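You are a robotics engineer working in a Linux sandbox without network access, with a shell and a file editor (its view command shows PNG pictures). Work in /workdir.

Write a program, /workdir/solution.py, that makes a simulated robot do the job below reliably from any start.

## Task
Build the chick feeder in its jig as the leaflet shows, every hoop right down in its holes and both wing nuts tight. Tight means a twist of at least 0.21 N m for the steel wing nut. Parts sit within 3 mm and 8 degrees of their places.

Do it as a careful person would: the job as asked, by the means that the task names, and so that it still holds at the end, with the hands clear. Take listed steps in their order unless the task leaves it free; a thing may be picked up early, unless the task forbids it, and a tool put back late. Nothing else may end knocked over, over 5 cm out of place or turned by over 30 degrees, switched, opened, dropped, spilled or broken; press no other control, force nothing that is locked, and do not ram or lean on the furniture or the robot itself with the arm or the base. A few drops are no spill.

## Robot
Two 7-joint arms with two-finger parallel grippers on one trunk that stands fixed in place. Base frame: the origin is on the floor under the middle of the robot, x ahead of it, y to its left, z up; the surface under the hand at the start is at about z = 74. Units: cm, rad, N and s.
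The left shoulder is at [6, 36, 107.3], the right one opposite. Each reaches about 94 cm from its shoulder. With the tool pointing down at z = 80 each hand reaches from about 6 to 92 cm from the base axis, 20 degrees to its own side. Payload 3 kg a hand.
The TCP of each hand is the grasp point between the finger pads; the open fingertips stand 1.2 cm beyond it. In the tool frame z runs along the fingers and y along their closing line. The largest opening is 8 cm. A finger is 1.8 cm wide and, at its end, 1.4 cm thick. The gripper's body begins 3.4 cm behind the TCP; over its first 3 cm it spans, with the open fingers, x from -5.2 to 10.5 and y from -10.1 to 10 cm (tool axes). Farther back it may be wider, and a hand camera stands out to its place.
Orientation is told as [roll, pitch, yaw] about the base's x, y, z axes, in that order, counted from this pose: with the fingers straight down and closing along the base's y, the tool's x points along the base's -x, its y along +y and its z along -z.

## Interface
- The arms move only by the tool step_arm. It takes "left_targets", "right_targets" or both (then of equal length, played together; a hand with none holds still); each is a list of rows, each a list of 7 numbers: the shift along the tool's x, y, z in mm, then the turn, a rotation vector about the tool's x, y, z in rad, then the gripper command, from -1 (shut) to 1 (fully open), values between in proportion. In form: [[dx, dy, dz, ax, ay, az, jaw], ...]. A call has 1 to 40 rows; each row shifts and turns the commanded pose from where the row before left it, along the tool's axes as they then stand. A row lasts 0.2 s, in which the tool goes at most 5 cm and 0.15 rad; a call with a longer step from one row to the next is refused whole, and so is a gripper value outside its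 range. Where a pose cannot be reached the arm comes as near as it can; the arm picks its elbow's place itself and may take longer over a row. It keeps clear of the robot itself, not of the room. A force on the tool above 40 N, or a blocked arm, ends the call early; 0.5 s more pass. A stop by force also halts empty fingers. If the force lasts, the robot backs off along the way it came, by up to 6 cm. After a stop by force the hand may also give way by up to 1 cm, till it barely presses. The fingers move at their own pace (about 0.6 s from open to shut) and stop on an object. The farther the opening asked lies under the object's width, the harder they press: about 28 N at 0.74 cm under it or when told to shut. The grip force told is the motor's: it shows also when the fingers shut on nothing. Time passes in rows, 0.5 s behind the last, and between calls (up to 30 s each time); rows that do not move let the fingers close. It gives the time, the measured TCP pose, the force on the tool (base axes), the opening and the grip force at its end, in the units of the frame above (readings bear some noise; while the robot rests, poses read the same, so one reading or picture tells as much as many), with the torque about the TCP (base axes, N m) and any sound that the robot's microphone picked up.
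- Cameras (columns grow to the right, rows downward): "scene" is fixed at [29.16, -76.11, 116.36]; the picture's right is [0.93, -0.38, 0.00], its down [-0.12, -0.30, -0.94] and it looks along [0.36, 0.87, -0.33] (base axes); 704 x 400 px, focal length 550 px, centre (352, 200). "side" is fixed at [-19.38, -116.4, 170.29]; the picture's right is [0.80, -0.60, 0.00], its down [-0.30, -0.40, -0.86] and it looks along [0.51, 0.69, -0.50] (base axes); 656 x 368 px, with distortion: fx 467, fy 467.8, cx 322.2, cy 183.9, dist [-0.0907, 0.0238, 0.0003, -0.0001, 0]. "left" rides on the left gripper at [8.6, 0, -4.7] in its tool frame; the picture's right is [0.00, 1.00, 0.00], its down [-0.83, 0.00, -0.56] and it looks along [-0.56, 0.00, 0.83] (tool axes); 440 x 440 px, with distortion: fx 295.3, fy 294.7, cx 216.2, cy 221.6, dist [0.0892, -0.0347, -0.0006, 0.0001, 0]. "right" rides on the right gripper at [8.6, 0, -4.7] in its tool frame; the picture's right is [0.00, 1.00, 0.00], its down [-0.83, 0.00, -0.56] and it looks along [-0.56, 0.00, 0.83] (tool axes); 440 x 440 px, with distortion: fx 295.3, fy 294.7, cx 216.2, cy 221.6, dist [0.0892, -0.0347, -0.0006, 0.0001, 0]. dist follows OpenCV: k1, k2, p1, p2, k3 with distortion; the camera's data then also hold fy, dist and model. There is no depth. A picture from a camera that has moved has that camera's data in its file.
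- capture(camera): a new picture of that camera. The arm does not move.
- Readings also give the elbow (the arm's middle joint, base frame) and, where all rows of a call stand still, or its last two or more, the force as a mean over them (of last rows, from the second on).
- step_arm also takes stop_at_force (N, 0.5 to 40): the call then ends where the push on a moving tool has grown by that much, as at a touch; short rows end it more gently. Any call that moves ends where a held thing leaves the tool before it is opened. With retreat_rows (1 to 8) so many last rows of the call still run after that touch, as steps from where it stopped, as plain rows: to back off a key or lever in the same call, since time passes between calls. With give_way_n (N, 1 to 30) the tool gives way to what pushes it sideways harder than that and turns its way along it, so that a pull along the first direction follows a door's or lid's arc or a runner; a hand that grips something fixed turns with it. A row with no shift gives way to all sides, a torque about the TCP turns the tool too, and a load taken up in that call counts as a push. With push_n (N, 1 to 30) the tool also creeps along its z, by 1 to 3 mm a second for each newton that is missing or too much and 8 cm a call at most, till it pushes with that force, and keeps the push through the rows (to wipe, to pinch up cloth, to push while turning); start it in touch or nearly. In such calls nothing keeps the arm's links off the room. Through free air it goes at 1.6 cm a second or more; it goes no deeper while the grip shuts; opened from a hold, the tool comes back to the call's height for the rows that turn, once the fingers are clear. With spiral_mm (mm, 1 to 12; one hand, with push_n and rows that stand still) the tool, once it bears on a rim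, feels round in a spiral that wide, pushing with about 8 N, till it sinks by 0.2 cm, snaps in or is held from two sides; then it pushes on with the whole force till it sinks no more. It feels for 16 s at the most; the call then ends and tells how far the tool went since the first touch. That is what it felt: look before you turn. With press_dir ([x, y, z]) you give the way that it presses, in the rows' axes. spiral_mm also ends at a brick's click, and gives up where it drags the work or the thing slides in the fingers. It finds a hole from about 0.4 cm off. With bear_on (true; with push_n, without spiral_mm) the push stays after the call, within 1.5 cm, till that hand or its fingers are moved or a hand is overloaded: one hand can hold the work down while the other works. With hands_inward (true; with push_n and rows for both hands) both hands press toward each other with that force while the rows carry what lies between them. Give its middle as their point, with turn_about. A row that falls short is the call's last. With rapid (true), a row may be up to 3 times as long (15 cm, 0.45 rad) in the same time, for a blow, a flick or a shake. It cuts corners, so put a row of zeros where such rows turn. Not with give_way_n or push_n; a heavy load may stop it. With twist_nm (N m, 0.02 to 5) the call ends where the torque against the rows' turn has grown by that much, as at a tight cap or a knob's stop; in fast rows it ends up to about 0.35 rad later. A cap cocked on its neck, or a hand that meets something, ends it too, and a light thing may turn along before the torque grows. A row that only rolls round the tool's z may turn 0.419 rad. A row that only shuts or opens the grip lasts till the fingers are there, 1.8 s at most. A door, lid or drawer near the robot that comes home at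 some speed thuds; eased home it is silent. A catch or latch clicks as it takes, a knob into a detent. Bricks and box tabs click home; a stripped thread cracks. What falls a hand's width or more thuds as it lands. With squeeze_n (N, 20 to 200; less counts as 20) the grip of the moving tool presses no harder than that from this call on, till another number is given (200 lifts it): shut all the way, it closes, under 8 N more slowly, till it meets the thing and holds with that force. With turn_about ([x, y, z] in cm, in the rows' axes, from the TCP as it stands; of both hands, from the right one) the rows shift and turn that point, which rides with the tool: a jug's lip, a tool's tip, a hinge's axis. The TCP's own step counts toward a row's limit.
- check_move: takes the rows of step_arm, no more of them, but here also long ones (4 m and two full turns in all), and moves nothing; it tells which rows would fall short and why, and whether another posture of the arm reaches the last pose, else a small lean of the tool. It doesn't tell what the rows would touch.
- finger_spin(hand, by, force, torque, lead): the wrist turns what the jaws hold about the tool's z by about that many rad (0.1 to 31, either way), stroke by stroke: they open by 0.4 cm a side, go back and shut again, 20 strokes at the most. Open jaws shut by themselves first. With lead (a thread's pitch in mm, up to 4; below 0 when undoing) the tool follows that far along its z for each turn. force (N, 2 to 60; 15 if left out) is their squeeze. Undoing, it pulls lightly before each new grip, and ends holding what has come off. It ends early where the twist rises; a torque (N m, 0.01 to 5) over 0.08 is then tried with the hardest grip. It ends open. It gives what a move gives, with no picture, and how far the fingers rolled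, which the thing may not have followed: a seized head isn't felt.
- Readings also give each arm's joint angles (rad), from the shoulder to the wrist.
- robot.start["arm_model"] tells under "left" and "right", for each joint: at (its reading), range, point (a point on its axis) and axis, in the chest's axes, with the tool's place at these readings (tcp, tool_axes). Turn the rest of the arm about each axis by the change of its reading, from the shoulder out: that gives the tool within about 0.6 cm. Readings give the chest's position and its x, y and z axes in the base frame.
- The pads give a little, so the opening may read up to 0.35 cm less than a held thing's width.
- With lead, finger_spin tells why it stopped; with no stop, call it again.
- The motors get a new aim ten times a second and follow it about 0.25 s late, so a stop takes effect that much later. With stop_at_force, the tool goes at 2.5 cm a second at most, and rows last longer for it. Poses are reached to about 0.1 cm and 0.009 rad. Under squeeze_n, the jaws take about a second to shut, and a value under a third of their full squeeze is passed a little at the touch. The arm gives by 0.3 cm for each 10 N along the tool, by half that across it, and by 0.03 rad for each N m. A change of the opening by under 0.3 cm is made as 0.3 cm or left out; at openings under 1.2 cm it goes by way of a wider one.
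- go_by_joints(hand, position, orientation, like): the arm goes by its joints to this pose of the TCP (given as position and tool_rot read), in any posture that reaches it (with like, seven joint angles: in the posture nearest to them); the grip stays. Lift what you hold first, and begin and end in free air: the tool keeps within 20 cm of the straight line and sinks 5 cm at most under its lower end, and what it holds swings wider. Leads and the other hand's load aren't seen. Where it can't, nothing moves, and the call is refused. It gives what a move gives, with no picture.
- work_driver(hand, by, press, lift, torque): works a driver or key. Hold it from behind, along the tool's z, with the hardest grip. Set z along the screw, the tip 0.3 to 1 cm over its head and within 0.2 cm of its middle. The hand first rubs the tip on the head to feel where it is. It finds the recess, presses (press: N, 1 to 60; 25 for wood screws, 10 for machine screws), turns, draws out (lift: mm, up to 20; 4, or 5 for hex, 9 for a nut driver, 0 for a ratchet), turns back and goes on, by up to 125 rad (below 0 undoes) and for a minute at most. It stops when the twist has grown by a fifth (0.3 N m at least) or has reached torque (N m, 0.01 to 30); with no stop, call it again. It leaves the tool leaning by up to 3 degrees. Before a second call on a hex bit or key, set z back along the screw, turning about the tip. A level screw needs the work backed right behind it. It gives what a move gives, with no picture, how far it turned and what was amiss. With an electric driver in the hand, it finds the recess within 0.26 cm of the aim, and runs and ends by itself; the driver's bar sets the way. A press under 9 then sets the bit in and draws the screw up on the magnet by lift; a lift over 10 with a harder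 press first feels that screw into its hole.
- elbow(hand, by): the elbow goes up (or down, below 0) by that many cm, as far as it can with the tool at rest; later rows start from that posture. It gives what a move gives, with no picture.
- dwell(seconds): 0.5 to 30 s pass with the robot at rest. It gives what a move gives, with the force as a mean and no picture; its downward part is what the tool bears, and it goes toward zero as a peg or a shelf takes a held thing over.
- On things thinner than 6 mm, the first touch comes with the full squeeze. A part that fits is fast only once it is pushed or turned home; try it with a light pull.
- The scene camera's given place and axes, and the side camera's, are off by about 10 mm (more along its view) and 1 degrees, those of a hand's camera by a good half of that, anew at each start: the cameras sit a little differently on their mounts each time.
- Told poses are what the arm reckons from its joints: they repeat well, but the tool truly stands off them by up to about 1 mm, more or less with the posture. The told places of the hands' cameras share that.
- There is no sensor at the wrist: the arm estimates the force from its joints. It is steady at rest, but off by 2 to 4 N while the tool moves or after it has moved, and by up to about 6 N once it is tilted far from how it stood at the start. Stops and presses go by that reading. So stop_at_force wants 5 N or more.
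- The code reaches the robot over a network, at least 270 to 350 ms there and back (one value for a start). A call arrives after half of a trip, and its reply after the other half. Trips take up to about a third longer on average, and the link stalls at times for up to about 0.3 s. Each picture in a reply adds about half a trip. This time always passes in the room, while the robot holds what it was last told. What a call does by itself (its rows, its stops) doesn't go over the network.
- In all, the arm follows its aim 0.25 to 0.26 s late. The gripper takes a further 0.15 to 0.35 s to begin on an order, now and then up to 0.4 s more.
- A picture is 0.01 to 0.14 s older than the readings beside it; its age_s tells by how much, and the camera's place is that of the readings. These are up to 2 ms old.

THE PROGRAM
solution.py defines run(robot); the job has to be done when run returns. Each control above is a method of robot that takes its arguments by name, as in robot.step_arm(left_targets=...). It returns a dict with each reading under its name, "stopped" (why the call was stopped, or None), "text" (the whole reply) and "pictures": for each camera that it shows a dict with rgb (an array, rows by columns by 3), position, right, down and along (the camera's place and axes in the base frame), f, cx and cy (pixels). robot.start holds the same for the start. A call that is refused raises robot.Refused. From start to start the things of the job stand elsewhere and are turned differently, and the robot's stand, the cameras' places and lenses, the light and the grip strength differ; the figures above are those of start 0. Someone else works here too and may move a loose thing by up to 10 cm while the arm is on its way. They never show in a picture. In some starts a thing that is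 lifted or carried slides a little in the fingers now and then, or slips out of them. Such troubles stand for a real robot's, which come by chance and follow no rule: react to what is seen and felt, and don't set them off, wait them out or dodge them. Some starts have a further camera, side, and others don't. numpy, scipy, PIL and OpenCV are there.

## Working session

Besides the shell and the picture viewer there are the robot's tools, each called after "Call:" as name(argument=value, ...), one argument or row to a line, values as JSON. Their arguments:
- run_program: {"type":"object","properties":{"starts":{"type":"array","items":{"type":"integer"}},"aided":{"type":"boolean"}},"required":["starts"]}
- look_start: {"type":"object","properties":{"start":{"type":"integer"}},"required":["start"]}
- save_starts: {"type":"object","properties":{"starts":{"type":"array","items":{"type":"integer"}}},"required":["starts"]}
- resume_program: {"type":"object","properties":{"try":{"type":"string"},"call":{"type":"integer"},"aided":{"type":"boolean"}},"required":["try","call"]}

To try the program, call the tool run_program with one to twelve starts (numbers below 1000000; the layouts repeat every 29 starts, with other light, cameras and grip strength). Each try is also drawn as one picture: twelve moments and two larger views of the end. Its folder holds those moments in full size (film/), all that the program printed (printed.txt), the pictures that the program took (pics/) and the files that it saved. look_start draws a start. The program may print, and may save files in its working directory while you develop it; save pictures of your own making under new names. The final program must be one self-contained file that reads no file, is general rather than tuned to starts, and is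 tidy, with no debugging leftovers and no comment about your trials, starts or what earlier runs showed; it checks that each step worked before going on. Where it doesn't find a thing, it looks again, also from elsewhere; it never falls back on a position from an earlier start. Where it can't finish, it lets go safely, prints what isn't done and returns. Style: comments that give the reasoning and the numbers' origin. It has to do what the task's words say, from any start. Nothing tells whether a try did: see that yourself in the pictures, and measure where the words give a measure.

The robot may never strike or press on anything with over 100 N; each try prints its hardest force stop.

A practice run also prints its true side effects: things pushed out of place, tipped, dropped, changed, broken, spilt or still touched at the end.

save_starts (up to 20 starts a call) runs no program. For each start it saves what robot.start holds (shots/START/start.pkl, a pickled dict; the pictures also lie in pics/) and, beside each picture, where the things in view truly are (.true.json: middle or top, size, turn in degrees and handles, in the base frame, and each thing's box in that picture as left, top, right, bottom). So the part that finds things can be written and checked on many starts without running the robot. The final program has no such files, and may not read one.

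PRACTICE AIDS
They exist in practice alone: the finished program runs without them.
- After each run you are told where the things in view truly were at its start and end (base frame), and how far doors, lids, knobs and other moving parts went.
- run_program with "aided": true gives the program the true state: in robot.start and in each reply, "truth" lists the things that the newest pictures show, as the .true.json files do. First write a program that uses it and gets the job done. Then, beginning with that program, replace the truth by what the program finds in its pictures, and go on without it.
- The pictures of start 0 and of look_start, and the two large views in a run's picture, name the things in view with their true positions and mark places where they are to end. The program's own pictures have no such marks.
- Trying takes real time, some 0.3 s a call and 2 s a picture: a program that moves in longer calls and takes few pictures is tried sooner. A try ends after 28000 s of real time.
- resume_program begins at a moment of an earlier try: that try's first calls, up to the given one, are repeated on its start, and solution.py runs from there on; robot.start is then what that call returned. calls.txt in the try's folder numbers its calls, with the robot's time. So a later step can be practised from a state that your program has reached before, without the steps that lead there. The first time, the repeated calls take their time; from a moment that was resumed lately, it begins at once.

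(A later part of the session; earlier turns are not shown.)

```bash
cd /workdir && sed -n 1,330p src/60_handle.py
```

```text
# ------------------------------------------------- picking up and putting in

PAD = np.array([0, 0, 0.3])              # the middle of the pads, in the tool frame


def grip_at(point, yaw, pitch, cost=0.0, rest=Pose([0, 0, 0])):
    """A pair (cost, hold): a part's pose in the tool frame with the pads on one of its points.

    The point and the hand's angles are given in a level frame, in which the part has the pose `rest`.
    """
    R = down(yaw, pitch)
    return cost + abs(pitch) / 8, Pose(point - R @ PAD, R).inv() @ rest


def grips(points, yaws, pitches):
    return [grip_at(np.array(point), yaw, pitch) for point, yaw, pitch in itertools.product(points, yaws, pitches)]


def pad_height(pitch):
    """How low the pads' middle may go over a level: their corners, 0.9 cm out and on, keep 1.5 mm off it."""
    return 0.15 + 0.9 * (np.cos(np.radians(pitch)) + abs(np.sin(np.radians(pitch))))


# Where to feel for a seat, around the place that the pictures give, in steps of its play; x is toward the camera.
ALL_AROUND = (np.zeros(3),) * 2 + (*(0.09 * heading(60 * i) for i in range(6)), *(0.18 * heading(45 * i) for i in range(8)))


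def in_line(*steps):
    return tuple(step * X + aside * Y for aside in (0, 0.08, -0.08) for step in steps)


@dataclass
class Handling:
    grips: list
    opening: float                       # of the jaws as they come and go
    width: tuple                         # the least and most that the jaws read when shut on it
    entry: float = 0.0                   # height over its seat at which it first meets the trough
    watched: bool = False                # seen edge-on by its own hand, so the other one has to look too
    lead: tuple = (0, 0, 2.0)            # from where it comes to the entry, in its own axes
    grounded: bool = False               # so low that the fingertips have to touch the bench
    level_view: bool = False             # seen from the side alone while held, so only its height can be measured
    search: tuple = ALL_AROUND
    short: float = 0.0                   # how far over its seat it is let go


NUT_PITCH = -25                          # at the studs: the box on the hand's back then clears the bracket
HANDLING = {
    "partition": Handling(grips([[0, 0, -2.0]], (0, 180), (0, 8, -8, 16, -16)), 1.8, (0.04, 0.4), -FLOOR, True),
    # A hoop is taken at a bend: on its straight top it would swing between the pads.
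    "hoop": Handling(grips([[x, 0, -0.55] for x in (-1.4, 1.4)], (0, 180), (0, 8, -8, 16, -16, 24, -24)),
                     1.4, (0.04, 0.55), 1.38, True),
    # The upright passes the trough's end wall by only 1 mm, so it comes down further out.
    "bracket": Handling(grips([[UPRIGHT, 0, SLOT_BOTTOM - 1.4]], (90, -90), [0])
                        + [grip_at(np.array([UPRIGHT, 0, SLOT_BOTTOM - 1]), yaw, pitch, 1.5)
                           for yaw in (90, -90) for pitch in (10, -10, 20, -20)],
                        4.0, (0.04, 0.45), STUD_TOP - END_PLATE, lead=(0.6, 0, 3.0)),
    # By its wing tips, which leaves its whole face in the camera's view.
    "nut": Handling(grips([[0, 0, 1.55]], (90, -90), [NUT_PITCH]), 4.2, (2.6, 3.3), 0.95, level_view=True,
                    search=in_line(0, 0.11, -0.11, 0.22, -0.22, 0.33, -0.33)),
    # Off its middle, toward the camera's side, the bar's near end stays in the picture.  It has 2.5 mm of play
    # lengthwise; if it has to catch on a fork, then better at that end, where the hand feels it.
    "bar": Handling([grip_at(np.array([k * x, 0, pad_height(pitch) + 0.05 - BAR_HALF]), yaw, pitch, x / 3)
                     for yaw, k in ((0, -1), (180, 1)) for x in (4.5, 6, 7.5, 9) for pitch in (0, 8, -8)],
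                    3.0, (1.3, 1.95), BRACKET_HEIGHT - SLOT_BOTTOM + 0.65, True, search=in_line(0.06, 0.22, -0.12, 0.38)),
}


def either_way(pose):
    return [pose, pose.turned(Z, 180, pose.p)]


# For each place on the trough, from left to right, the poses in which a thing sits there equally well.
SEATS = {"partition": [either_way(flat([x, 0, FLOOR + PARTITION_HEIGHT], 90)) for x in (GUIDE, -GUIDE)],
         "hoop": [either_way(flat([x, 0, HOOP_DROP - HANDLING["hoop"].entry], 90)) for x in HOLES[::-2, 0]],
         "bracket": [[flat([STUD, 0, END_PLATE], 0)], [flat([-STUD, 0, END_PLATE], 180)]],
         "nut": [either_way(flat([x, 0, STUD_TOP - HANDLING["nut"].entry], 90)) for x in (STUD, -STUD)]}


def empty_seats(bench, kind):
    taken = [t.seat.p for t in bench.things if t.name == kind and t.seat is not None]
    return [seats for seats in SEATS.get(kind, ()) if all(norm(place - seats[0].p) > 1 for place in taken)]


def way_out(tool):
    """The steepest way between the open jaws, scaled to rise by 1 cm."""
    way = Z - tool.R[2, 1] * tool.R[:, 1]
    return way / way[2]


def effort(bench, hand, tool, opening, cloud):
    """How hard it is for a hand to come down to a pose; infinite if it cannot."""
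    if tool.R[2, 2] > -0.42 or abs(tool.R[2, 1]) > 0.72:   # pitched by over 65 degrees, or rolled by over 46
        return np.inf
    slack = min(hand.slack(tool), hand.slack(tool.shifted(7 * Z)))
    if slack < 0.7:
        return np.inf
    room = bench.room(hand, [tool.shifted(rise * way_out(tool)) for rise in (0, 2, 5)], opening, cloud)
    if room < -0.35:
        return np.inf
    # With its camera toward the robot a hand turns least; and its wrist should not lean out over other people's things.
    return (want(slack, 4, 0.5) + want(room, 1, 3) + abs(wrap(hand.split(tool)[0])) / 150
            + want(max(46, abs(tool.p[1])), abs(tool(-25 * Z)[1]), 0.1))


def ease(bench, pose, handling, hands, cloud):
    """The least effort with which one of some hands could take a thing at some pose."""
    return min((effort(bench, hand, pose @ hold.inv(), handling.opening, cloud) for hand in hands for _, hold in handling.grips),
               default=np.inf)


def plan(bench, things, handling, targets, hands=None, touching=False):
    """The easiest (cost, hand, thing, hold, target) that takes one of some things to one of some (cost, pose), or None."""
    cloud, starts, best = bench.cloud(things if touching else ()), [], None
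    for hand, thing, (cost, hold) in itertools.product(hands or bench.hands, things, handling.grips):
        tool = thing.pose @ hold.inv()
        cost += effort(bench, hand, tool, handling.opening, cloud) + norm(tool.p - SHOULDER[hand.side]) / 100
        if cost < np.inf:
            starts.append((cost, hand, thing, hold))
    for cost, hand, thing, hold in sorted(starts, key=lambda start: start[0]):
        cloud = bench.cloud([thing])
        for extra, target in targets:
            if best is None or cost + extra < best[0]:
                total = cost + extra + effort(bench, hand, target @ hold.inv(), handling.opening, cloud)
                if total < (best[0] if best else np.inf):
                    best = total, hand, thing, hold, target
    return best


def plan_seating(bench, things, seats, hands=None, handling=None):
    """The easiest (hand, thing, hold, seat) that takes one of some things to one of some seats on the trough, or None."""
    handling = handling or HANDLING[things[0].name]
    trough = bench.trough.pose.shifted(handling.short * Z)
    choice = plan(bench, things, handling, [(0, trough @ seat) for seat in seats], hands)
    note(f"plan {things[0].name} {choice and (choice[1].side, round(choice[0], 1), np.round(choice[2].pose.p, 1))}")
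    return choice and (*choice[1:4], trough.inv() @ choice[4])


def on_feeder(bench, place):
    return (np.abs(bench.trough.pose.inv()(place)) < np.abs(TROUGH.cloud).max(0))[:2].all()


def refit(bench, thing, views):
    """A standing thing's pose in close pictures, near the one it is thought to have; or None."""
    blockers, guess = bench.blockers([thing]), thing.pose
    boxes = lambda pose: thing.part.solids(pose) + blockers
    if thing.name == "hoop":
        # The rack's heading, seen from afar, leaves its outer hoops open by up to 1 cm lengthwise.
        guesses = [leaning(guess @ Pose(slide * X), lean) for slide in (0, 0.4, -0.4, 0.8, -0.8) for lean in range(-14, 15, 2)]
        guess = max(guesses, key=lambda pose: support(views, HOOP.outline.placed(pose), blockers, 3)[0])
    # Hoops and partitions lean in their slots; a nut turns about its axis even when it lies.
    lean, spin = {"hoop": (2, 0.01), "partition": (2, 0.01), "nut": (0.01, 6)}.get(thing.name, (0.01, 0.01))
    place = lambda v: sliding(guess)(v).nudged(np.radians([0, 0, 0, v[3], 0, v[4]])).shifted(v[5] * Z)
    pose, overall = fit_outline(views, thing.part.outline, place, np.array([0.3, 0.3, 2, lean, spin, 0.03]), (9, 5, 3, 2), boxes)
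    if thing.part is BAR and overall < 0.85:
        return None                      # shifted lengthwise, it still bears out most of its outline
    # The newest picture that shows enough of it tells whether it is still there.
    seen = [support([view], thing.part.outline.placed(pose), boxes(pose)) for view in views[::-1]]
    share, count = next((found for found in seen if found[1] >= 15), seen[0])
    note(f"refit {thing.name} {share:.2f} {count} moved {np.round(pose.p - thing.pose.p, 2)} {angle_between(pose.R, thing.pose.R):.1f}")
    if thing.name == "nut" and on_feeder(bench, pose.p) and (share < 0.65 or count < 15):
        return thing.pose                # steel on steel, or behind a wall; the jaws will tell
    edge_on = thing.name == "bracket" and pose.R[2, 2] < 0.9
    return pose if share > (0.35 if edge_on else 0.5) and count >= 8 else None


def resight(bench, thing, views):
    pose = refit(bench, thing, views)
    if pose is None:
        raise Mishap(thing, "is not where it was")
    thing.pose = pose


def level_with(pose, like):
    """A pose's place and heading, but tilted like another."""
    return Pose(pose.p, turn(Z, Rotation.from_matrix(pose.R @ like.R.T).as_rotvec(degrees=True)[2]) @ like.R)


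def between_hoops(bench, hand, hoop, hold, views):
    """Where the jaws can come down around a hoop in the rack, in which it and its neighbour may lean by 13 degrees."""
    near = [refit(bench, t, views) or t.pose for t in bench.things
            if t.holder is hoop.holder and t is not hoop and norm(t.pose.p - hoop.pose.p) < 5]
    cloud = np.vstack([pose(HOOP.cloud) for pose in [hoop.pose] + near])
    upright = leaning(hoop.pose, 0)
    tool = upright @ hold.inv()
    off = lambda pose: norm(pose(hold.p) - hoop.pose.p)
    shifted = (tool.shifted(aside * tool.R[:, 1]) for aside in np.arange(-1.6, 1.65, 0.1))
    around = max((pose for pose in shifted if off(pose) < 0.6),
                 key=lambda pose: min(bench.room(hand, [pose], hand.jaw, cloud), 1.2) - 0.5 * off(pose), default=tool)
    if near and bench.room(hand, [around], hand.jaw, cloud) < 0:
        # Two that lean together leave no gap for a finger, so the edge of a fingertip tips this one the other way.
        away = tool.R[:, 1] * np.sign((upright.p - leaning(near[0], 0).p) @ tool.R[:, 1])
        pads = hoop.pose.p + 0.9 * away + pad_height(np.degrees(np.arccos(-tool.R[2, 2]))) * Z
        hand.jaw = 0.0
        drag(bench, hand, Pose(pads - tool.R @ PAD, tool.R), away * (0.6 + (upright.p - hoop.pose.p) @ away), 0.2)
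        raise Mishap(hoop, "leaned against its neighbour")
    return around


def take(bench, hand, thing, hold, handling):
    """Looks at a thing once more and shuts the jaws on it."""
    hand.jaw, views = handling.opening, []
    tool = thing.pose @ hold.inv()
    out, cloud = way_out(tool), bench.cloud()
    above = tool.shifted((thing.top + 3.5 - tool.p[2]) * out)
    # A picture from the side gives what one along the jaws' plane cannot.
    sides = [above.shifted(3 * Z + k * 6 * above.R[:, 1]) for k in (-1, 1)] + [above.shifted(5 * Z)]
    aside = max(sides, key=lambda pose: min(hand.slack(pose), bench.room(hand, [pose], hand.jaw, cloud), 1.5))
    for pose in (aside, above):
        bench.travel(hand, pose)
        views.append(hand.look())
    resight(bench, thing, views)
    upright = leaning(thing.pose, 0) if thing.name == "hoop" else level_with(thing.pose, tool @ hold)
    tool = upright @ hold.inv()
    around = between_hoops(bench, hand, thing, hold, views) if thing.name == "hoop" and thing.holder else tool
    if (hand.move(around.shifted((above.p[2] - around.p[2]) * out)) or hand.move(around.shifted(0.7 * out), 0.5, stop_at_force=10)
            or hand.settle(tool.shifted(0.2 * handling.grounded * Z), out)):
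        hand.move(above)
        raise Mishap(thing, "could not be reached without touching something")
    try:
        if norm(around.p - tool.p) < 0.4:
            resight(bench, thing, views + [hand.look()])
        else:
            thing.pose = upright
        if handling.grounded:
            hand.press(tool.shifted(-0.35 * Z), 5, 0.05)
            note(f"ground {hand.pose.p[2] - tool.p[2]:.2f} {hand.force}")
        hand.grip(0)
        note(f"grip {hand.opening}")
        if not handling.width[0] < hand.opening < handling.width[1]:
            raise Mishap(thing, "was not between the jaws")
    except Mishap:
        hand.grip(handling.opening)
        hand.move(above)
        raise
    # The pads centre and square it; along them it stays where it stood.
    off = hand.pose.inv()(thing.pose(hold.inv()(PAD))) - PAD
    hand.held, hand.hold = thing, hold.shifted(off * [1, 0, 1])


def pick(bench, hand, thing, hold, handling):
    take(bench, hand, thing, hold, handling)
    hand.move(hand.aim.shifted(2 * Z), 0.4)
    thing.holder = None


def let_go(hand, opening):
    """Opens the jaws, at first only a little so that they do not fling the thing over, and leaves upward."""
    thing, hand.held = hand.held, None
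    thing.pose = hand.pose @ hand.hold
    hand.grip(hand.opening + 0.5)
    hand.grip(opening)
    hand.move(hand.aim.shifted((thing.top + 3 - hand.aim.p[2]) * way_out(hand.aim)), 0.6)


def raised(release, hold, opening):
    """A pose for letting go over the level z = 0, raised as far as the hand needs to clear that."""
    low, high, needed = hand_boxes(opening)
    corners = (release @ hold.inv())(box_corners(low, high))
    return release.shifted(max((needed - corners[..., 2].min(1)).max(), 0) * Z)


def set_down(bench, hand, hold, targets, opening):
    """Puts the held thing on the bench, at the easiest of some (cost, pose) to which the arm finds a way."""
    cloud, level = bench.cloud(), (hand.trough.p[2] - RIM - bench.height + 0.15) * Z
    costs = [cost + effort(bench, hand, target @ hold.inv(), opening, cloud) for cost, target in targets]
    tools = [targets[i][1].shifted(level) @ hand.hold.inv() for i in np.argsort(costs)[:40] if costs[i] < np.inf]
    tool = next((tool for tool in tools if bench.can_travel(hand, tool.shifted(2.5 * Z))), None)
    note(f"set down {tools.index(tool) if tool else None} of {len(tools)}")
    if tool is None:
        raise Trouble(f"the {hand.side} hand finds no place for the {hand.held.name}")
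    bench.travel(hand, tool.shifted(2.5 * Z))
    hand.move(tool.shifted(1.0 * Z))
    hand.press(tool, 6)                  # it lands early if it has slid down between the pads
    let_go(hand, opening)


def relocate(bench, choice, handling, targets):
    """Takes a thing as plan() has chosen, to one of the targets that it had to choose from."""
    _, hand, thing, hold, _ = choice
    pick(bench, hand, thing, hold, handling)
    set_down(bench, hand, hold, targets, handling.opening)


def drag(bench, hand, tool, way, step):
    """Lays the fingertips on something, at a tool pose, and draws it along a way.  Returns False if nothing was there."""
    bench.travel(hand, tool.shifted(1.5 * Z))
    hand.move(tool.shifted(0.3 * Z), 0.4)
    touched = hand.press(tool.shifted(-0.35 * Z), 5, 0.05)
    note(f"drag {hand.side} {np.round(tool.p, 1)} {np.round(way, 2)} touch {bool(touched)} {hand.pose.p - tool.p} {hand.force}")
    if touched:
        hand.follow([hand.aim] * 3 + hand.line(hand.aim.shifted(way), step), push_n=6)
    note(f"    drawn {hand.pose.p - tool.p} {hand.force}")
    hand.move(hand.aim.shifted(1.5 * Z), 0.3)
    return touched


def draw_out(bench, bar):
    """Slides a bar that lies too near the leaflet or the feeder for the hand's wide body to where it can be taken."""
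    cloud, targets = bench.cloud([bar]), []
    low = cKDTree(cloud[cloud[:, 2] < bar.top + 1])
    for way in itertools.product((0, -5, 5, -10, 10), np.arange(-10, 10.5, 1)):
        way = bar.pose.R[:, :2] @ way
        gaps = [low.query(bar.pose(BAR.cloud) + share * way)[0].min() for share in np.linspace(0, 1, 8)]
        if min(gaps) >= min(gaps[0], 1.0):
            pose = bar.pose.shifted(way)
            targets.append((ease(bench, pose, HANDLING["bar"], bench.hands, cloud) + norm(way) / 4, pose))
    # Open jaws in line with it, a fingertip on either side of its middle, keep it from turning.
    handling = Handling([grip_at(np.array([x, 0, BAR_HALF + pad_height(pitch) - 0.15]), yaw, pitch, abs(x) / 2)
                         for x in (0, -3, 3) for yaw in (90, -90) for pitch in (0, 10, -10)], 8.0, ())
    choice = plan(bench, [bar], handling, [target for target in targets if target[0] < np.inf], touching=True)
    if choice is None:
        raise Trouble("no hand can get at the bar")
    _, hand, _, hold, target = choice
    hand.jaw = handling.opening
    resight(bench, bar, close_looks(bench, hand, bar, bar.pose.p, 1, 19))
    if not drag(bench, hand, bar.pose @ hold.inv(), target.p - bar.pose.p, 0.5):
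        raise Mishap(bar, "was not under the fingers")
    bar.pose = target
    return True


def beside_feeder(bench, thing):
    return np.vstack([bench.cloud([thing]), bench.trough.pose(FEEDER.cloud)])


def free_spots(bench, thing, rest, handling, hands, otherwise=np.inf):
    """Pairs (cost, flat pose) on the near half of the bench where one of some hands could take a resting thing.

    otherwise: the cost of a spot where they could not.
```

```bash
cd /workdir && sed -n 330,580p src/60_handle.py; cat src/90_run.py
```

```text
    otherwise: the cost of a spot where they could not.
    """
    cloud, spots = beside_feeder(bench, thing), []
    size = norm(rest(thing.part.cloud)[:, :2]).max()
    for x, y in itertools.product((40, 45, 50, 58), range(-42, 43, 7)):
        space = norm(cloud[:, :2] - [x, y]).min() - size
        for yaw in range(0, 360, 45) if space > 3.3 else ():
            spot = flat([x, y, bench.height], yaw)
            cost = min(ease(bench, spot @ rest, handling, hands, cloud), otherwise)
            spots.append((cost + want(space, 11.3, 0.03) + norm(spot.p - thing.pose.p) / 15, spot))
    return sorted((spot for spot in spots if spot[0] < np.inf), key=lambda spot: spot[0])


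def bracket_spots(bench, bracket, hands, suits):
    """Pairs (cost, pose) that suit, at which a bracket can stand and one of some hands can take it again."""
    rest = Pose(1.22 * X)
    spots = free_spots(bench, bracket, rest, HANDLING["bracket"], hands)
    return [(cost, spot @ rest) for cost, spot in spots if suits(spot @ rest)]


def move_bracket(bench, bracket, hands, suits):
    """Stands a bracket at one of those.  False if it cannot."""
    handling, targets = HANDLING["bracket"], bracket_spots(bench, bracket, hands, suits)
    choice = plan(bench, [bracket], handling, targets)
    if choice:
        note(f"move bracket {bracket.pose.p} -> {choice[4].p}")
        relocate(bench, choice, handling, targets)
    return bool(choice)


def make_room(bench, thing):
    """Moves the nearest loose bracket away from a thing: so tall, it bars the hand's wide body.  False if there is none."""
    gap = lambda pose: norm((pose(UPRIGHT * X) - thing.middle)[:2])
    brackets = [t for t in bench.things if t.name == "bracket" and t.seat is None and t is not thing and gap(t.pose) < 17]
    return any(move_bracket(bench, bracket, bench.hands, lambda pose: gap(pose) > 20)
               for bracket in sorted(brackets, key=lambda t: gap(t.pose)))


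def hand_over(bench, bracket, seat):
    """Brings a bracket to the hand on its seat's side, as the other one does not reach that far across."""
    hand = bench.left if seat.p[0] > 0 else bench.right
    return move_bracket(bench, bracket, [hand], lambda pose: norm(pose.p - bracket.pose.p) > 4)


def put_aside(bench, hand):
    """Lays the held thing on a free spot of the bench, as it hangs in the jaws."""
    now, opening, others = hand.pose @ hand.hold, hand.opening + 2, cKDTree(bench.cloud())
    points = now(hand.held.part.cloud) - now.p
    rest = raised(Pose(-at_height(points.mean(0), points[:, 2].min()), now.R), hand.hold, opening)
    spots = [flat([x, y, bench.height], yaw) @ rest for x in (40, 46, 52) for y in range(-42, 43, 7) for yaw in range(0, 360, 45)]
    targets = [(want(others.query(spot(hand.held.part.cloud))[0].min(), 8) + norm(spot.p - now.p) / 15, spot) for spot in spots]
    set_down(bench, hand, hand.hold, targets, opening)


def watch_from(bench, hand, thing, seat):
    """Brings the other hand to where it sees a thing in its seat from the side; of a long thing, the near end."""
    other = bench.other(hand)
    target = hand.trough(seat.p - [9 * hand.sign * (thing.name == "bar"), 0, 1.5])
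    cloud = np.vstack([bench.cloud(), hand.pose(HAND_CLOUD), hand.pose(HAND_CLOUD) - 4 * Z])
    poses = [viewpoint(target, distance, -other.sign * yaw, pitch) for distance in (28, 30, 33)
             for yaw, pitch in ((52, -26), (40, -24), (62, -20))]
    blockers = bench.blockers([bench.trough, thing])
    usable = [pose for pose in poses if other.slack(pose) > 2 and bench.room(other, [pose], 8, cloud) > 0.2]
    if not usable:
        return None
    pose = min(usable, key=lambda pose: hidden(target + sheet(3, 2, 3), pose(CAMERA_AT), blockers).mean().round(1))
    if norm(pose.p - other.aim.p) > 4 or bench.room(other, [other.aim], 8, cloud) < -0.5:
        other.jaw = 8.0
        bench.travel(other, pose, polite=False, within=8)   # the robot may keep it farther from the working arm
    return other


def follow_trough(bench, hand, view, blockers):
    """Corrects this arm's idea of the trough, and of all that is built into it."""
    trough = locate_trough(view, hand.trough, blockers)
    if trough is not None:
        note(f"trough {hand.side} {np.round(trough.p - hand.trough.p, 2)} {trough.yaw - hand.trough.yaw:.2f}")
        hand.trough = trough
    for thing in bench.things:
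        if thing.seat is not None:
            thing.pose = hand.trough @ thing.seat


def look_at_work(bench, hand, watcher):
    """Pictures from a hand over the trough and from the one that watches it, if any, in the first one's reckoning."""
    views = [hand.look()]
    around = bench.blockers([bench.trough])
    if hand.held:
        around += hand.held.part.solids(hand.pose @ hand.hold)
    if watcher:
        views.append(watcher.look(hand))
        follow_trough(bench, watcher, views[1], around)
    follow_trough(bench, hand, views[0], around)
    if watcher:
        # Both see the same trough, which takes out the difference between the two arms' reckoning.
        views[1].cam = hand.trough @ watcher.trough.inv() @ views[1].cam
    return views


def measure_hold(bench, hand, views, level_view):
    """Finds from pictures how the held thing now sits in the jaws: it may have slid down, or swung about the pads."""
    part, blockers = hand.held.part, bench.blockers()
    boxes = lambda pose: part.solids(pose) + blockers
    before = hand.pose @ hand.hold
    usual = np.array([support([view], part.outline.placed(before), boxes(before))[1] for view in views])
    spread = np.array([1e-3, 0.02, 0.2, 0.5, 1e-2, 1e-2] if level_view else [0.2, 0.02, 0.2, 0.5, 3, 0.3])

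    def slid(hold, x, y, drop, roll, pitch, yaw):
        R = Rotation.from_rotvec([roll, pitch, yaw], degrees=True).as_matrix()
        return hand.pose @ Pose(PAD + [x, y, 0] - R @ PAD, R) @ hold.shifted(-drop * hand.pose.R[2])

    def shown(pose, reach=1):
        # A pose gains nothing by hiding most of the thing from view.
        seen = np.array([support([view], part.outline.placed(pose), boxes(pose), reach) for view in views])
        return np.mean(seen[:, 0] * np.minimum(seen[:, 1] / (0.85 * usual + 1), 1))

    def fit(guess, reaches):
        hold = hand.pose.inv() @ guess
        pose, _ = fit_outline(views, part.outline, lambda v: slid(hold, *v), spread, reaches, boxes)
        # Of two that fit alike, the one that has moved less is the likelier.
        return shown(pose) - 0.05 * np.tanh(norm(pose(part.cloud) - before(part.cloud)).mean()), pose

    fits = [fit(before, (6, 4, 2, 1.5))]
    for widest in [0] if level_view else (9, 36):
        guesses = [slid(hand.hold, 0, 0, drop, 0, swing, 0)
                   for drop in np.arange(-0.6, 2.5, 0.3) for swing in range(-widest, widest + 1, 3)]
        guesses += [slid(hand.hold, x, 0, 0, 0, 0, 0) for x in (-0.9, -0.6, -0.3, 0.3, 0.6, 0.9) if part is HOOP]
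        fits += [fit(guess, (4, 3, 2, 1.5)) for guess in sorted(guesses, key=lambda pose: -shown(pose, 3))[:3 + widest // 15]]
        share, pose = max(fits, key=lambda found: found[0])
        if share > 0.8:
            break
    note(f"hold {hand.held.name} {share:.2f} {np.round((before.inv() @ pose).p, 2)} {np.round(Rotation.from_matrix(before.R.T @ pose.R).as_rotvec(degrees=True), 1)}")
    if share > 0.4:
        hand.hold = hand.pose.inv() @ pose


def feel_in(bench, hand, seat, handling, watcher):
    """Brings the held thing over its seat and lowers it; where it meets the rim, it tries again a little aside."""
    tool = lambda rise, aside=0: hand.trough @ seat.shifted(rise * Z + aside) @ hand.hold.inv()
    measure = lambda: measure_hold(bench, hand, look_at_work(bench, hand, watcher), handling.level_view)
    hover, lead = handling.entry + 0.4, seat.R @ handling.lead
    measure()
    # If it has shifted in the jaws, the hand makes up for that while it is still high.
    if bench.room(hand, [tool(0), tool(hover)], hand.opening + 0.5, bench.cloud()) < -0.6 or hand.slack(tool(0)) < 0:
        return False
    hand.follow(hand.line(tool(hover, lead), 1.0) + hand.line(tool(hover + 0.5, lead * [1, 1, 0]), 1.0, tool(hover, lead)))
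    for aside in handling.search @ turn(Z, tool(0).yaw - hand.trough.yaw).T:
        if hand.wound_up:
            break
        for _ in range(3):
            before = tool(hover)
            measure()
            hand.settle(tool(hover, aside))
            if norm(tool(hover).p - before.p) < 0.4:
                break
        hand.press(tool(handling.entry - 0.45, aside), 6)
        left = hand.pose.p[2] - tool(0).p[2]
        note(f"probe {aside} {bool(hand.reply['stopped'])} {handling.entry - left:.2f} F {hand.force}")
        if left < handling.entry - 0.2:
            hand.press(tool(-0.25), 8, 0.15)
            left = hand.pose.p[2] - tool(0).p[2]
            note(f"home {bool(hand.reply['stopped'])} {left:.2f} F {hand.force}")
            if left < 0.4 and hand.held.part is BAR:
                measure()                # caught at its far end, it swings about the pads with hardly any force
                left = max((hand.pose @ hand.hold)(12 * k * X)[2] for k in (-1, 1)) - hand.trough(seat.p)[2]
                note(f"    ends {left:.2f}")
            if left < 0.4:
                return True
        hand.move(hand.aim.shifted((tool(hover + 0.3).p[2] - hand.aim.p[2]) * Z), 0.4)
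    return False


def leave_in(hand, seat, handling):
    """Lets go of the held thing in its seat."""
    thing = hand.held
    if thing.name == "hoop":
        # In the middle of its holes a hoop falls over by 7.5 degrees; tipped against their wall, 1 mm off, it stands.
        hand.move(hand.aim.shifted(0.4 * Z), 0.3)
        hand.move(hand.trough @ seat.turned(Y, 1.5, seat(-HOOP_DROP * Z)).shifted(0.08 * X) @ hand.hold.inv(), 0.25)
    let_go(hand, min(handling.opening, 1.1) if thing.name == "hoop" else handling.opening)
    thing.holder, thing.seat, thing.pose = None, seat, hand.trough @ seat


def insert(bench, hand, seat, handling):
    """Puts the held thing into its seat on the trough, lets go and leaves upward."""
    thing, goal = hand.held, seat.shifted(handling.short * Z)
    for _ in range(3):
        bench.travel(hand, hand.trough @ goal.shifted((handling.entry + 0.4) * Z + seat.R @ handling.lead) @ hand.hold.inv())
        watcher = watch_from(bench, hand, thing, seat) if handling.watched else None
        if feel_in(bench, hand, goal, handling, watcher):
            return leave_in(hand, seat, handling)
        if hand.twisted:
            bench.park(hand)
    put_aside(bench, hand)
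    raise Mishap(thing, "would not go into its place")


def as_built(bench, hand, thing, views):
    """How a built-in thing sits, and the share of its outline that the pictures bear out."""
    seat, part, blockers = hand.trough @ thing.seat, thing.part, bench.blockers([thing])
    boxes = lambda pose: part.solids(pose) + blockers
    # A hoop may lean in its holes, a bracket turn about its stud, and the bar spin as it likes.
    guesses = {"hoop": [leaning(seat.shifted(0.7 * Z), angle).shifted(-0.7 * Z) for angle in range(-8, 9, 2)],
               "bracket": [seat @ flat([0, 0, 0], angle) for angle in range(-8, 9, 2)],
               "bar": [seat @ Pose([0, 0, 0], turn(X, angle)) for angle in range(-45, 45, 5)]}.get(thing.name, [seat])
    guess = max(guesses, key=lambda pose: support(views, part.outline.placed(pose), boxes(pose), 2)[0])
    pose, share = fit_outline(views, part.outline, lambda v: guess.nudged(np.r_[v[:3], np.radians(v[3:])]),
                              np.array([0.1, 0.1, 0.15, 1.5, 1.5, 1.5]), (6, 4, 2, 1.5), boxes)
    note(f"inspect {thing.name} {share:.2f} {np.round(seat.inv()(pose.p), 2)} {np.round(Rotation.from_matrix(seat.R.T @ pose.R).as_rotvec(degrees=True), 1)} {[(t['centre'], t['yaw'], t['tilt']) for t in truths(hand, thing.name) if norm(t['centre'] - pose(part.cloud.min(0) / 2 + part.cloud.max(0) / 2)) < 1.4]}")
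    return pose, share


def straighten(bench, thing, pose):
    """Takes hold of a built-in thing as it stands and sets it square in its seat."""
    handling, seat = HANDLING[thing.name], thing.seat
    thing.pose, thing.seat = pose, None
    note(f"straighten {thing.name}")
    choice = plan_seating(bench, [thing], [seat])
    try:
        if choice:
            hand, _, hold, _ = choice
            take(bench, hand, thing, hold, handling)
            look_at_work(bench, hand, None)
            hand.follow(hand.line(hand.trough @ seat.shifted(0.03 * Z) @ hand.hold.inv(), 0.15, twist=2.0), stop_at_force=15)
            leave_in(hand, seat, handling)
    except Mishap as mishap:
        print(mishap)                    # the next look tells what has become of it
    thing.pose, thing.seat = bench.trough.pose @ seat, seat


def make_sure(bench, hand, thing, look):
    """Checks a built-in thing in the pictures that look() takes, and sets it right if need be.  False if it is not there."""
    # A hoop's lean is seen to at the end, so it is judged at its tips.
    # Bare steel shows 0.65 of its outline and more, the red bar 0.94.
    point, shift, angle, enough = {"hoop": (-HOOP_DROP * Z, 0.3, 10, 0.55), "bracket": (0 * Z, 0.3, 2.5, 0.55),
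                                   "partition": (-2.4 * Z, 0.3, 6, 0.55), "bar": (0 * Z, 0.4, 180, 0.8)}[thing.name]
    for _ in range(3):
        pose, share = as_built(bench, hand, thing, look())
        if share < enough + 0.1:         # perhaps only a poor point of view
            pose, share = as_built(bench, hand, thing, close_looks(bench, hand, thing, thing.middle, 3, 19))
        seat = hand.trough @ thing.seat
        if share < enough:
            return False
        if norm(pose(point) - seat(point)) < shift and angle_between(pose.R, seat.R) < angle:
            break
        straighten(bench, thing, pose)
    return True

# ------------------------------------------------------------------- the job

def prepare(bench):
    """Calibrates both cameras and finds every part."""
    trough = None
    for hand in bench.hands:
        hand.move(Pose(at_height(hand.aim.p, max(hand.aim.p[2], BENCH + 26)), hand.aim.R))
    for hand in (bench.right, bench.left):
        other = bench.other(hand)
        other.follow(other.swing(bench.parking(other)))
        calibrate(hand, trough or find_trough(hand))
        trough = hand.trough
    bench.height = (bench.left.trough.p[2] + bench.right.trough.p[2]) / 2 - RIM
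    bench.trough = bench.add("trough", TROUGH, trough)
    bench.trough.seat = Pose([0, 0, 0])
    survey(bench, ["leaflet", "rack", "block", "bar", "bracket", "bracket", "nut", "nut"])


def build_in(bench, kind, seats):
    """Puts a thing of some kind into one of some equally good seats."""
    # Hoops go from left to right on the bench as on the trough, so each arm works on its own side.
    things, handling = loose(bench, kind)[:1 if kind == "hoop" else None], HANDLING[kind]
    choice = plan_seating(bench, things, seats)
    if choice is None and (kind == "bar" and draw_out(bench, things[0]) or make_room(bench, things[0])
                           or kind == "bracket" and hand_over(bench, things[0], seats[0])):
        choice = plan_seating(bench, things, seats)
    if choice is None and kind == "partition":
        handling, choice = BY_EDGES, plan_pinch(bench, things[0], seats)
    if choice is None:
        raise Mishap(things[0], "is out of the hands' reach")
    hand, thing, hold, seat = choice
    pick(bench, hand, thing, hold, handling)
    insert(bench, hand, seat, handling)
    above = hand.aim

    def look():
        if norm(hand.aim.p - above.p) > 1:
            bench.travel(hand, above)
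        return look_at_work(bench, hand, watch_from(bench, hand, thing, seat) if handling.watched else None)

    if not make_sure(bench, hand, thing, look):
        thing.seat = None
        raise Mishap(thing, "is not in its place")


def crooked_hoops(bench):
    """Pairs of a hoop that has fallen over in its holes and how far its top stands from its place, along the trough."""
    leans = []
    for hand in bench.hands:
        views = close_looks(bench, hand, bench.trough, hand.trough([5.6 * hand.sign, 0, 2]), 2, 19)
        for view in views:
            follow_trough(bench, hand, view, bench.blockers([bench.trough]))
        for hoop in bench.things:
            if hoop.name == "hoop" and hoop.seat is not None and hoop.seat.p[0] * hand.sign > 0:
                pose, share = as_built(bench, hand, hoop, views)
                if share < 0.5:          # in its place it shows two thirds of its outline and more
                    hoop.seat = None
                    raise Mishap(hoop, "has been knocked out of its holes")
                leans.append((hoop, hand.trough.inv()(pose.p)[0] - hoop.seat.p[0]))
    return [(hoop, lean) for hoop, lean in leans if abs(lean) > 0.45]


def tip_hoop(bench, hoop, lean):
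    """Lays the fingertips on a leaning hoop and draws it just past upright, where the holes' other wall holds it.

    Shutting the jaws on it would jog the trough and fell the others.
    """
    # Its top stands 6.5 mm off when it has fallen over, and at most 1 mm on the far side once it is upright.
    start = 0.65 * np.sign(lean)
    touch = hoop.seat.p + [start - 0.3 * np.sign(hoop.seat.p[0]), 0, 0.15 + FINGERTIP]
    cloud = bench.cloud([hoop])
    higher = cloud[cloud[:, 2] > hoop.top + 0.5]
    hand, tool = min(((hand, hand.trough @ Pose(touch, down(yaw))) for hand in bench.hands for yaw in (0, 180)),
                     key=lambda way: effort(bench, *way, 0, higher) + norm(way[0].aim.p - way[1].p) / 20)
    hand.jaw = 0.0
    drag(bench, hand, tool, hand.trough.R[:, 0] * (-0.22 * np.sign(lean) - start), 0.16)


def set_hoops_right(bench):
    """The work on the nuts jogs the trough, and the hoops fall over as far as their holes let them: 7.7 degrees."""
    for seats in empty_seats(bench, "hoop"):
        build_in(bench, "hoop", seats)
    for _ in range(6):
        crooked = crooked_hoops(bench)
        if not crooked:
            return
        for hoop, lean in crooked:
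            tip_hoop(bench, hoop, lean)


def lay_bar(bench):
    """Lays the bar in the forks as they now stand.  It bars the way to the hoops, so they are seen to first."""
    one, other = (t.seat([UPRIGHT, 0, SLOT_BOTTOM + PIN_RADIUS]) for t in bench.things if t.name == "bracket")
    seats = either_way(flat((one + other) / 2, bearing(one - other)))
    for again in (False, True, True):
        if again:                        # laying it has jogged a hoop over, so it goes back onto the bench
            bar = next(t for t in bench.things if t.name == "bar")
            bar.seat = None
            find_again(bench, bar)
        set_hoops_right(bench)
        persist(bench, lambda: build_in(bench, "bar", seats))
        if not crooked_hoops(bench):
            return
    print("some hoops still lean as far as their holes let them")


def stand_clear(bench):
    """Puts down whatever a hand still holds, and takes both hands away from the work."""
    for hand in bench.hands:
        try:
            if hand.held:
                put_aside(bench, hand)
            bench.park(hand)
        except (Trouble, Mishap, bench.robot.Refused) as trouble:
            print(f"the {hand.side} hand stays where it is: {trouble}")


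def run(robot):
    bench = Bench(robot)
    steps = [("finding the parts", prepare, ()), ("standing the wing nuts up", stand_nuts_up, ())]
    for kind in ("partition", "hoop", "bracket"):
        steps += [(f"{kind} {i + 1}", build_in, (kind, seats)) for i, seats in enumerate(SEATS[kind])]
    steps += [(f"{hand.side} wing nut", screw_on, (hand, seats)) for hand, seats in zip(bench.hands, SEATS["nut"])]
    steps += [("spinner bar", lay_bar, ())]
    try:
        while steps:
            _, step, arguments = steps[0]
            persist(bench, lambda: step(bench, *arguments))
            del steps[0]
        print("the chick feeder is built")
    except Exception as trouble:         # whatever it is, the hands still have to let go safely
        note(__import__("traceback").format_exc())
        print(f"{trouble}.  Not done: {', '.join(name for name, _, _ in steps)}")
    stand_clear(bench)
```

```bash
cd /workdir && cat dev/harness.py dev/st.py dev/e31.py dev/e32.py dev/e20.py; ls dev/e2*.py | xargs -n1 head -3 | head -60
```

```text
# ---- dev harness
import pickle, time
np.set_printoptions(suppress=True,precision=3,linewidth=200)
LOG=[]; TAG=['']
_look=Hand.look
def _logged(s,at=None):
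    r=s.robot.capture(camera=s.side); pic=r['pictures'][s.side]
    import sys
    LOG.append(dict(tag=TAG[0] or sys._getframe(1).f_code.co_name,side=s.side,pic=pic,p=s.pose.p,R=s.pose.R,q=s.joints,open=s.opening,truth=r.get('truth'),mount=s.mount.copy(),hues=s.hues,aim=(s.aim.p,s.aim.R),hold=s.held and (s.held.name,s.hold.p,s.hold.R),t=s.reply['time_s'],trough=None if s.trough is None else (s.trough.p,s.trough.R)))
    s.truth=r.get('truth')
    LOG[-1]['at']=at and (at.pose.p,at.pose.R,at.opening)
    return View(pic,s.mount,s.opening,s.hues,(at or s).solids())
Hand.look=_logged
def show(s,tag=''):
    print(tag,s.side[0],'t%.0f'%s.reply['time_s'],s.pose.p,np.round(np.degrees(s.reply[s.side+'_tool_rot']),1),'F',s.force,'M',s.moment,'op',s.opening,(s.reply['stopped'] or '')[:90])
def dump(): pickle.dump(LOG,open('log.pkl','wb'))
job=run
def run(robot):
    try: main(robot)
    finally: dump()

NOTES=[]; NOW=[0]; TRACE=[]
_read=Hand.read
def _rd(s,reply):
    _read(s,reply); NOW[0]=reply['time_s']
    import sys
    f=sys._getframe(2); who=[]
    while f and len(who)<4: who.append(f.f_code.co_name); f=f.f_back
    TRACE.append('%6.1f %s %s %s o%.2f F%s M%s %s'%(NOW[0],s.side[0],s.pose.p,np.round(np.degrees(reply[s.side+'_tool_rot']),1),s.opening,s.force,s.moment,'<'.join(who)))
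    if reply.get('stopped'): note('STOP '+reply['stopped'][:110]+' %s F%s'%(s.pose.p,s.force))
Hand.read=_rd
def note(t): NOTES.append('%4.0f #%d %s'%(NOW[0],len(LOG)-1,t))
_dump=dump
def dump():
    _dump(); open('notes.txt','w').write('\n'.join(NOTES)+'\n'); open('trace.txt','w').write('\n'.join(TRACE)+'\n')

# ---- checkpoints for resume_program
MARKS=[]
def _pp(P): return None if P is None else (P.p.tolist(),P.R.tolist())
def _pq(P): return None if P is None else Pose(*P)
def _pname(part): return next(k for k,v in globals().items() if v is part)
def mark(B,label):
    T=B.things; ix=lambda t: None if t is None or t not in T else T.index(t)
    MARKS.append(dict(label=label,t=NOW[0],height=B.height,things=[(t.name,_pname(t.part),_pp(t.pose),ix(t.holder),_pp(t.seat),getattr(t,'tight',False)) for t in T],
      hands=[dict(mount=h.mount.tolist(),trough=_pp(h.trough),hues=None if h.hues is None else [x.tolist() for x in h.hues],aim=_pp(h.aim),jaw=h.jaw,held=ix(h.held),hold=_pp(h.hold)) for h in B.hands]))
def restore(robot,S):
    B=Bench(robot); B.height=S['height']
    for n,p,P,_,seat,tight in S['things']: t=B.add(n,globals()[p],_pq(P)); t.seat=_pq(seat); t.tight=tight
    for t,row in zip(B.things,S['things']): t.holder=None if row[3] is None else B.things[row[3]]
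    B.trough=next(t for t in B.things if t.name=='trough')
    for h,d in zip(B.hands,S['hands']):
        h.mount=np.array(d['mount']); h.trough=_pq(d['trough']); h.hues=[np.array(x) for x in d['hues']]; h.aim=_pq(d['aim']); h.jaw=d['jaw']
        h.held=None if d['held'] is None else B.things[d['held']]; h.hold=_pq(d['hold'])
    return B
_dump2=dump
def dump():
    _dump2(); pickle.dump(MARKS,open('marks.pkl','wb'))
def truths(h,name): return [t for t in (getattr(h,'truth',None) or []) if name in t['name']]
STATES=[]
# nuts let fall at the studs; partitions and hoops only in the model; no spinning
OUT=[]; LEFT={'left':3,'right':3}; RNG=[None]
_insert=insert
def dev_insert(B,h,seat,handling):
    t=h.held
    if t.name!='nut' or LEFT[h.side]<1: return _insert(B,h,seat,handling)
    LEFT[h.side]-=1; rng=RNG[0]=RNG[0] or np.random.default_rng(int(abs(B.left.mount[0]*1e7)))
    mode=LEFT[h.side]
    off=np.array([-h.sign*rng.uniform(.35,.8) if mode==2 else rng.choice([-1,1])*rng.uniform(.25,.6),rng.uniform(-.3,.3),0])
    goal=h.trough@seat.shifted((handling.entry+0.4)*Z+seat.R@handling.lead+off)@h.hold.inv()
    B.make_way(h,goal); path=B.route(h,goal); n=len(path); path+=path[-1:]*8
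    k=n+3 if mode else n-int(rng.integers(0,4))
    if k>36: h.follow(path[:k-10]); path=path[k-10:]; k=10
    rows=h.rows(path[:k+4],h.aim)
    for r in rows[k:]: r[6]=(h.opening+1.0)/4-1
    h.read(h.robot.step_arm(**{h.side+'_targets':rows})); h.aim=h.pose; h.jaw=h.opening; h.held=None; t.pose=h.pose@h.hold
    note('DROP %s %s'%(t.name,np.round(B.trough.pose.inv()(t.middle),1))); OUT.append('|')
    raise Mishap(t,'was let fall')
_tip=tip_off
def dev_tip(B,nut):
    mark(B,'tip'); r=_tip(B,nut); OUT.append('TIP' if r else 'notip'); return r
def main(robot):
    global insert,tip_off,print
    insert=dev_insert; tip_off=dev_tip; p=print; print=lambda *a:note('P '+' '.join(map(str,a)))
    Spanner.spin_down=lambda s,t:None; Spanner.tighten=lambda s:None
    try:
        if robot.start['time_s']>1:
            S=min(STATES,key=lambda S:abs(S['t']-robot.start['time_s'])); B=restore(robot,S); LEFT.update(left=0,right=0)
        else:
            B=Bench(robot); prepare(B); stand_nuts_up(B)
            for seats in SEATS['hoop']:
                t=B.add('hoop',HOOP,B.trough.pose@seats[0]); t.seat=seats[0]
            for seats in SEATS['bracket']: persist(B,lambda:build_in(B,'bracket',seats))
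        for h,seats in zip(B.hands,SEATS['nut']):
            if seats not in empty_seats(B,'nut'): continue
            far=0; OUT.append(h.side.upper())
            for _ in range(12):
                mark(B,'step')
                try: screw_on(B,h,seats); OUT.append('ok'); break
                except Mishap as m:
                    note('MISHAP %s'%m); far+='reach' in str(m) and 'out of' in str(m)
                    if far>1:
                        OUT.append('FAILED'); m.thing.seat=B.trough.pose.inv()@m.thing.pose; break
                    if 'let fall' not in str(m): OUT.append('(%s)'%' '.join(str(m).split()[1:4]))
                    find_again(B,m.thing)
                    if 'let fall' in str(m):
                        q=B.trough.pose.inv()(B.things[-1].middle); OUT.append('%.1f,%.1f'%(abs(q[0]),q[1]))
    except Exception as e:
        note(__import__('traceback').format_exc()); OUT.append('TROUBLE %s'%e)
    finally: p(' '.join(OUT),NOW[0])
# nuts let fall beside the brackets' feet again and again; hoops only in the model
OUT=[]; RNG=[None]; FROM=[False]; N=[0]; MAXN=7
def let_fall(B,h):
    t=h.held; N[0]+=1; rng=RNG[0]=RNG[0] or np.random.default_rng(int(abs(B.left.mount[0]*1e7))); cloud=B.cloud()
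    for _ in range(200):
        p=h.trough([h.sign*rng.uniform(14.8,17.5),rng.choice([-1,1])*rng.uniform(2.0,3.2),END_PLATE+rng.uniform(3.6,4.6)])
        goal=Pose(p,down(h.trough.yaw+(180 if h.sign>0 else 0)+rng.uniform(-30,30),rng.uniform(-32,-24)))
        if effort(B,h,goal,4.2,cloud)<np.inf and B.room(h,[goal],4.2,cloud)>0.2: break
    B.travel(h,goal); h.held=None; t.pose=h.pose@h.hold; h.grip(4.2); h.move(h.aim.shifted(5*Z)); h.look()
    c=min((x['centre'] for x in truths(h,'nut')),key=lambda c:norm(c-t.middle),default=t.middle)
    t.pose=flat(np.array(c)-0.7*Z,0)@LYING; q=B.trough.pose.inv()(c)
    note('DROP nut %s'%np.round(q,1)); OUT.append('| %.1f,%.1f'%(abs(q[0]),q[1]))
_relocate=relocate
def dev_relocate(B,choice,handling,targets):
    _,h,t,hold,_=choice
    if t.name!='nut' or not on_feeder(B,t.middle): return _relocate(B,choice,handling,targets)
    OUT.append('R' if handling.width[0]<0.9 else 'n'); mark(B,'grip')
    pick(B,h,t,hold,handling)
    h.move(h.aim.shifted(4*Z)); h.follow([h.aim]*8); OUT.append('held%.1f'%h.opening)
    if N[0]>=MAXN: return set_down(B,h,hold,targets,handling.opening)
    raise Again(h)
class Again(Exception): pass
_insert=insert
def dev_insert(B,h,seat,handling):
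    if h.held.name!='nut': return _insert(B,h,seat,handling)
    if N[0]>=MAXN: raise Trouble('enough')
    raise Again(h)
_tip=tip_off
def dev_tip(B,nut):
    mark(B,'tip'); r=_tip(B,nut); OUT.append('TIP' if r else 'notip'); return r
def main(robot):
    global insert,tip_off,print,relocate
    tip_off=dev_tip; p=print; print=lambda *a:note('P '+' '.join(map(str,a)))
    Spanner.spin_down=lambda s,t:None; Spanner.tighten=lambda s:None
    try:
        B=Bench(robot); prepare(B); stand_nuts_up(B)
        for seats in SEATS['partition']: persist(B,lambda:build_in(B,'partition',seats))
        for seats in SEATS['hoop']:
            t=B.add('hoop',HOOP,B.trough.pose@seats[0]); t.seat=seats[0]
        for seats in SEATS['bracket']: persist(B,lambda:build_in(B,'bracket',seats))
        insert=dev_insert; relocate=dev_relocate
        order=list(zip(B.hands,SEATS['nut']))[::1 if int(abs(B.left.mount[1]*1e7))%2 else -1]
        for h,seats in order:
            far=0; OUT.append(h.side.upper())
            for _ in range(16):
                if NOW[0]>1900 or N[0]>=MAXN and not any(on_feeder(B,t.middle) for t in loose(B,'nut')): raise Trouble('enough')
                mark(B,'step')
                try:
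                    try: screw_on(B,h,seats); OUT.append('ok'); break
                    except Again as a: let_fall(B,a.args[0])
                except Mishap as m:
                    note('MISHAP %s'%m); OUT.append('(%s)'%' '.join(str(m).split()[1:5]))
                    if 'out of the hand' in str(m):
                        OUT.append('FAILED'); m.thing.seat=B.trough.pose.inv()@m.thing.pose; break
                    find_again(B,m.thing); q=B.trough.pose.inv()(B.things[-1].middle); OUT.append('%.1f,%.1f'%(abs(q[0]),q[1]))
    except Exception as e:
        note(__import__('traceback').format_exc()); OUT.append('END %s'%e)
    finally: p(' '.join(OUT),NOW[0])
# the real job, from the start or from a restored state
BB=[None]; DEPTH=[0]; SKIP=[0,99]
_persist=persist
def dev_persist(B,step):
    BB[0]=B
    if DEPTH[0]==0:
        SKIP[0]-=1
        if SKIP[0]>=0: return
        SKIP[1]-=1
        if SKIP[1]<0: raise Trouble('enough')
    DEPTH[0]+=1
    try: return _persist(B,step)
    finally: DEPTH[0]-=1
_find_again=find_again
def dev_find_again(B,t):
    mark(B,'mishap:%d'%(B.things.index(t) if t in B.things else -1)); print('  at',np.round(t.pose.p,1),'t',NOW[0]); return _find_again(B,t)
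def main(robot):
    global persist,Bench,find_again
    persist=dev_persist; find_again=dev_find_again
    if robot.start['time_s']>1:
        S=min(STATES,key=lambda S:abs(S['t']-robot.start['time_s'])); B=restore(robot,S); Bench=lambda r:B
        n=sum(t.seat is not None for t in B.things)-1
        SKIP[0]=(2+n if n or all(t.part is NUT for t in B.things if t.name=='nut') else 1); SKIP[1]=S['n']
        if S['label'].startswith('mishap:'):
            try: _find_again(B,B.things[int(S['label'][7:])])
            except Trouble as e: print(e); return
    job(robot)
    B=BB[0]
    B.left.look(); print([t['tilt'] for t in truths(B.left,'hoop')], NOW[0])
def run(robot):
    L,A=Arm(robot,'left'),Arm(robot,'right')
    L.go([40,50,105])
# the real job, from the start or from a restored state
BB=[None]; DEPTH=[0]; SKIP=[0,99]
_persist=persist
# drop partitions and brackets at random points of their carry
def main(robot):
    B=Bench(robot); prepare(B); mark(B,'ready')
# nuts and brackets only; a picture at each grip of the spin-down
def _shut(s):
    h=s.hand; h.grip(0); TAG[0]='shut'; h.look(); TAG[0]=''
# the real job with drops thrown in; a failed step is skipped
import sys
PLAN={('nut','set_down'):2,('partition','insert'):1,('bracket','insert'):2,('nut','insert'):2,('bar','insert'):1}
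def main(robot):
    h=Hand(robot,'left'); h.jaw=0
    print(h.pose.p,h.joints,h.split(h.pose)[0],h.pose.R[:,2],h.reply['left_elbow'],h.slack(h.pose),h.reply['text'][:600])
def main(robot):
    B=restore(robot,STATES[0])
    for h in B.hands: h.aim=h.pose; h.jaw=h.opening
# the real job with drops thrown in; a failed step is skipped
import sys
PLAN={('bracket','insert'):3}
def main(robot):
    B=restore(robot,STATES[0]); global refit
    r=refit; t=loose(B,'hoop')[0]

def main(robot):
    B=restore(robot,STATES[0]); t=B.things[int(STATES[0]['label'].split(':')[1])]

def main(robot):
    S=min(STATES,key=lambda S:abs(S['t']-robot.start['time_s']))
```

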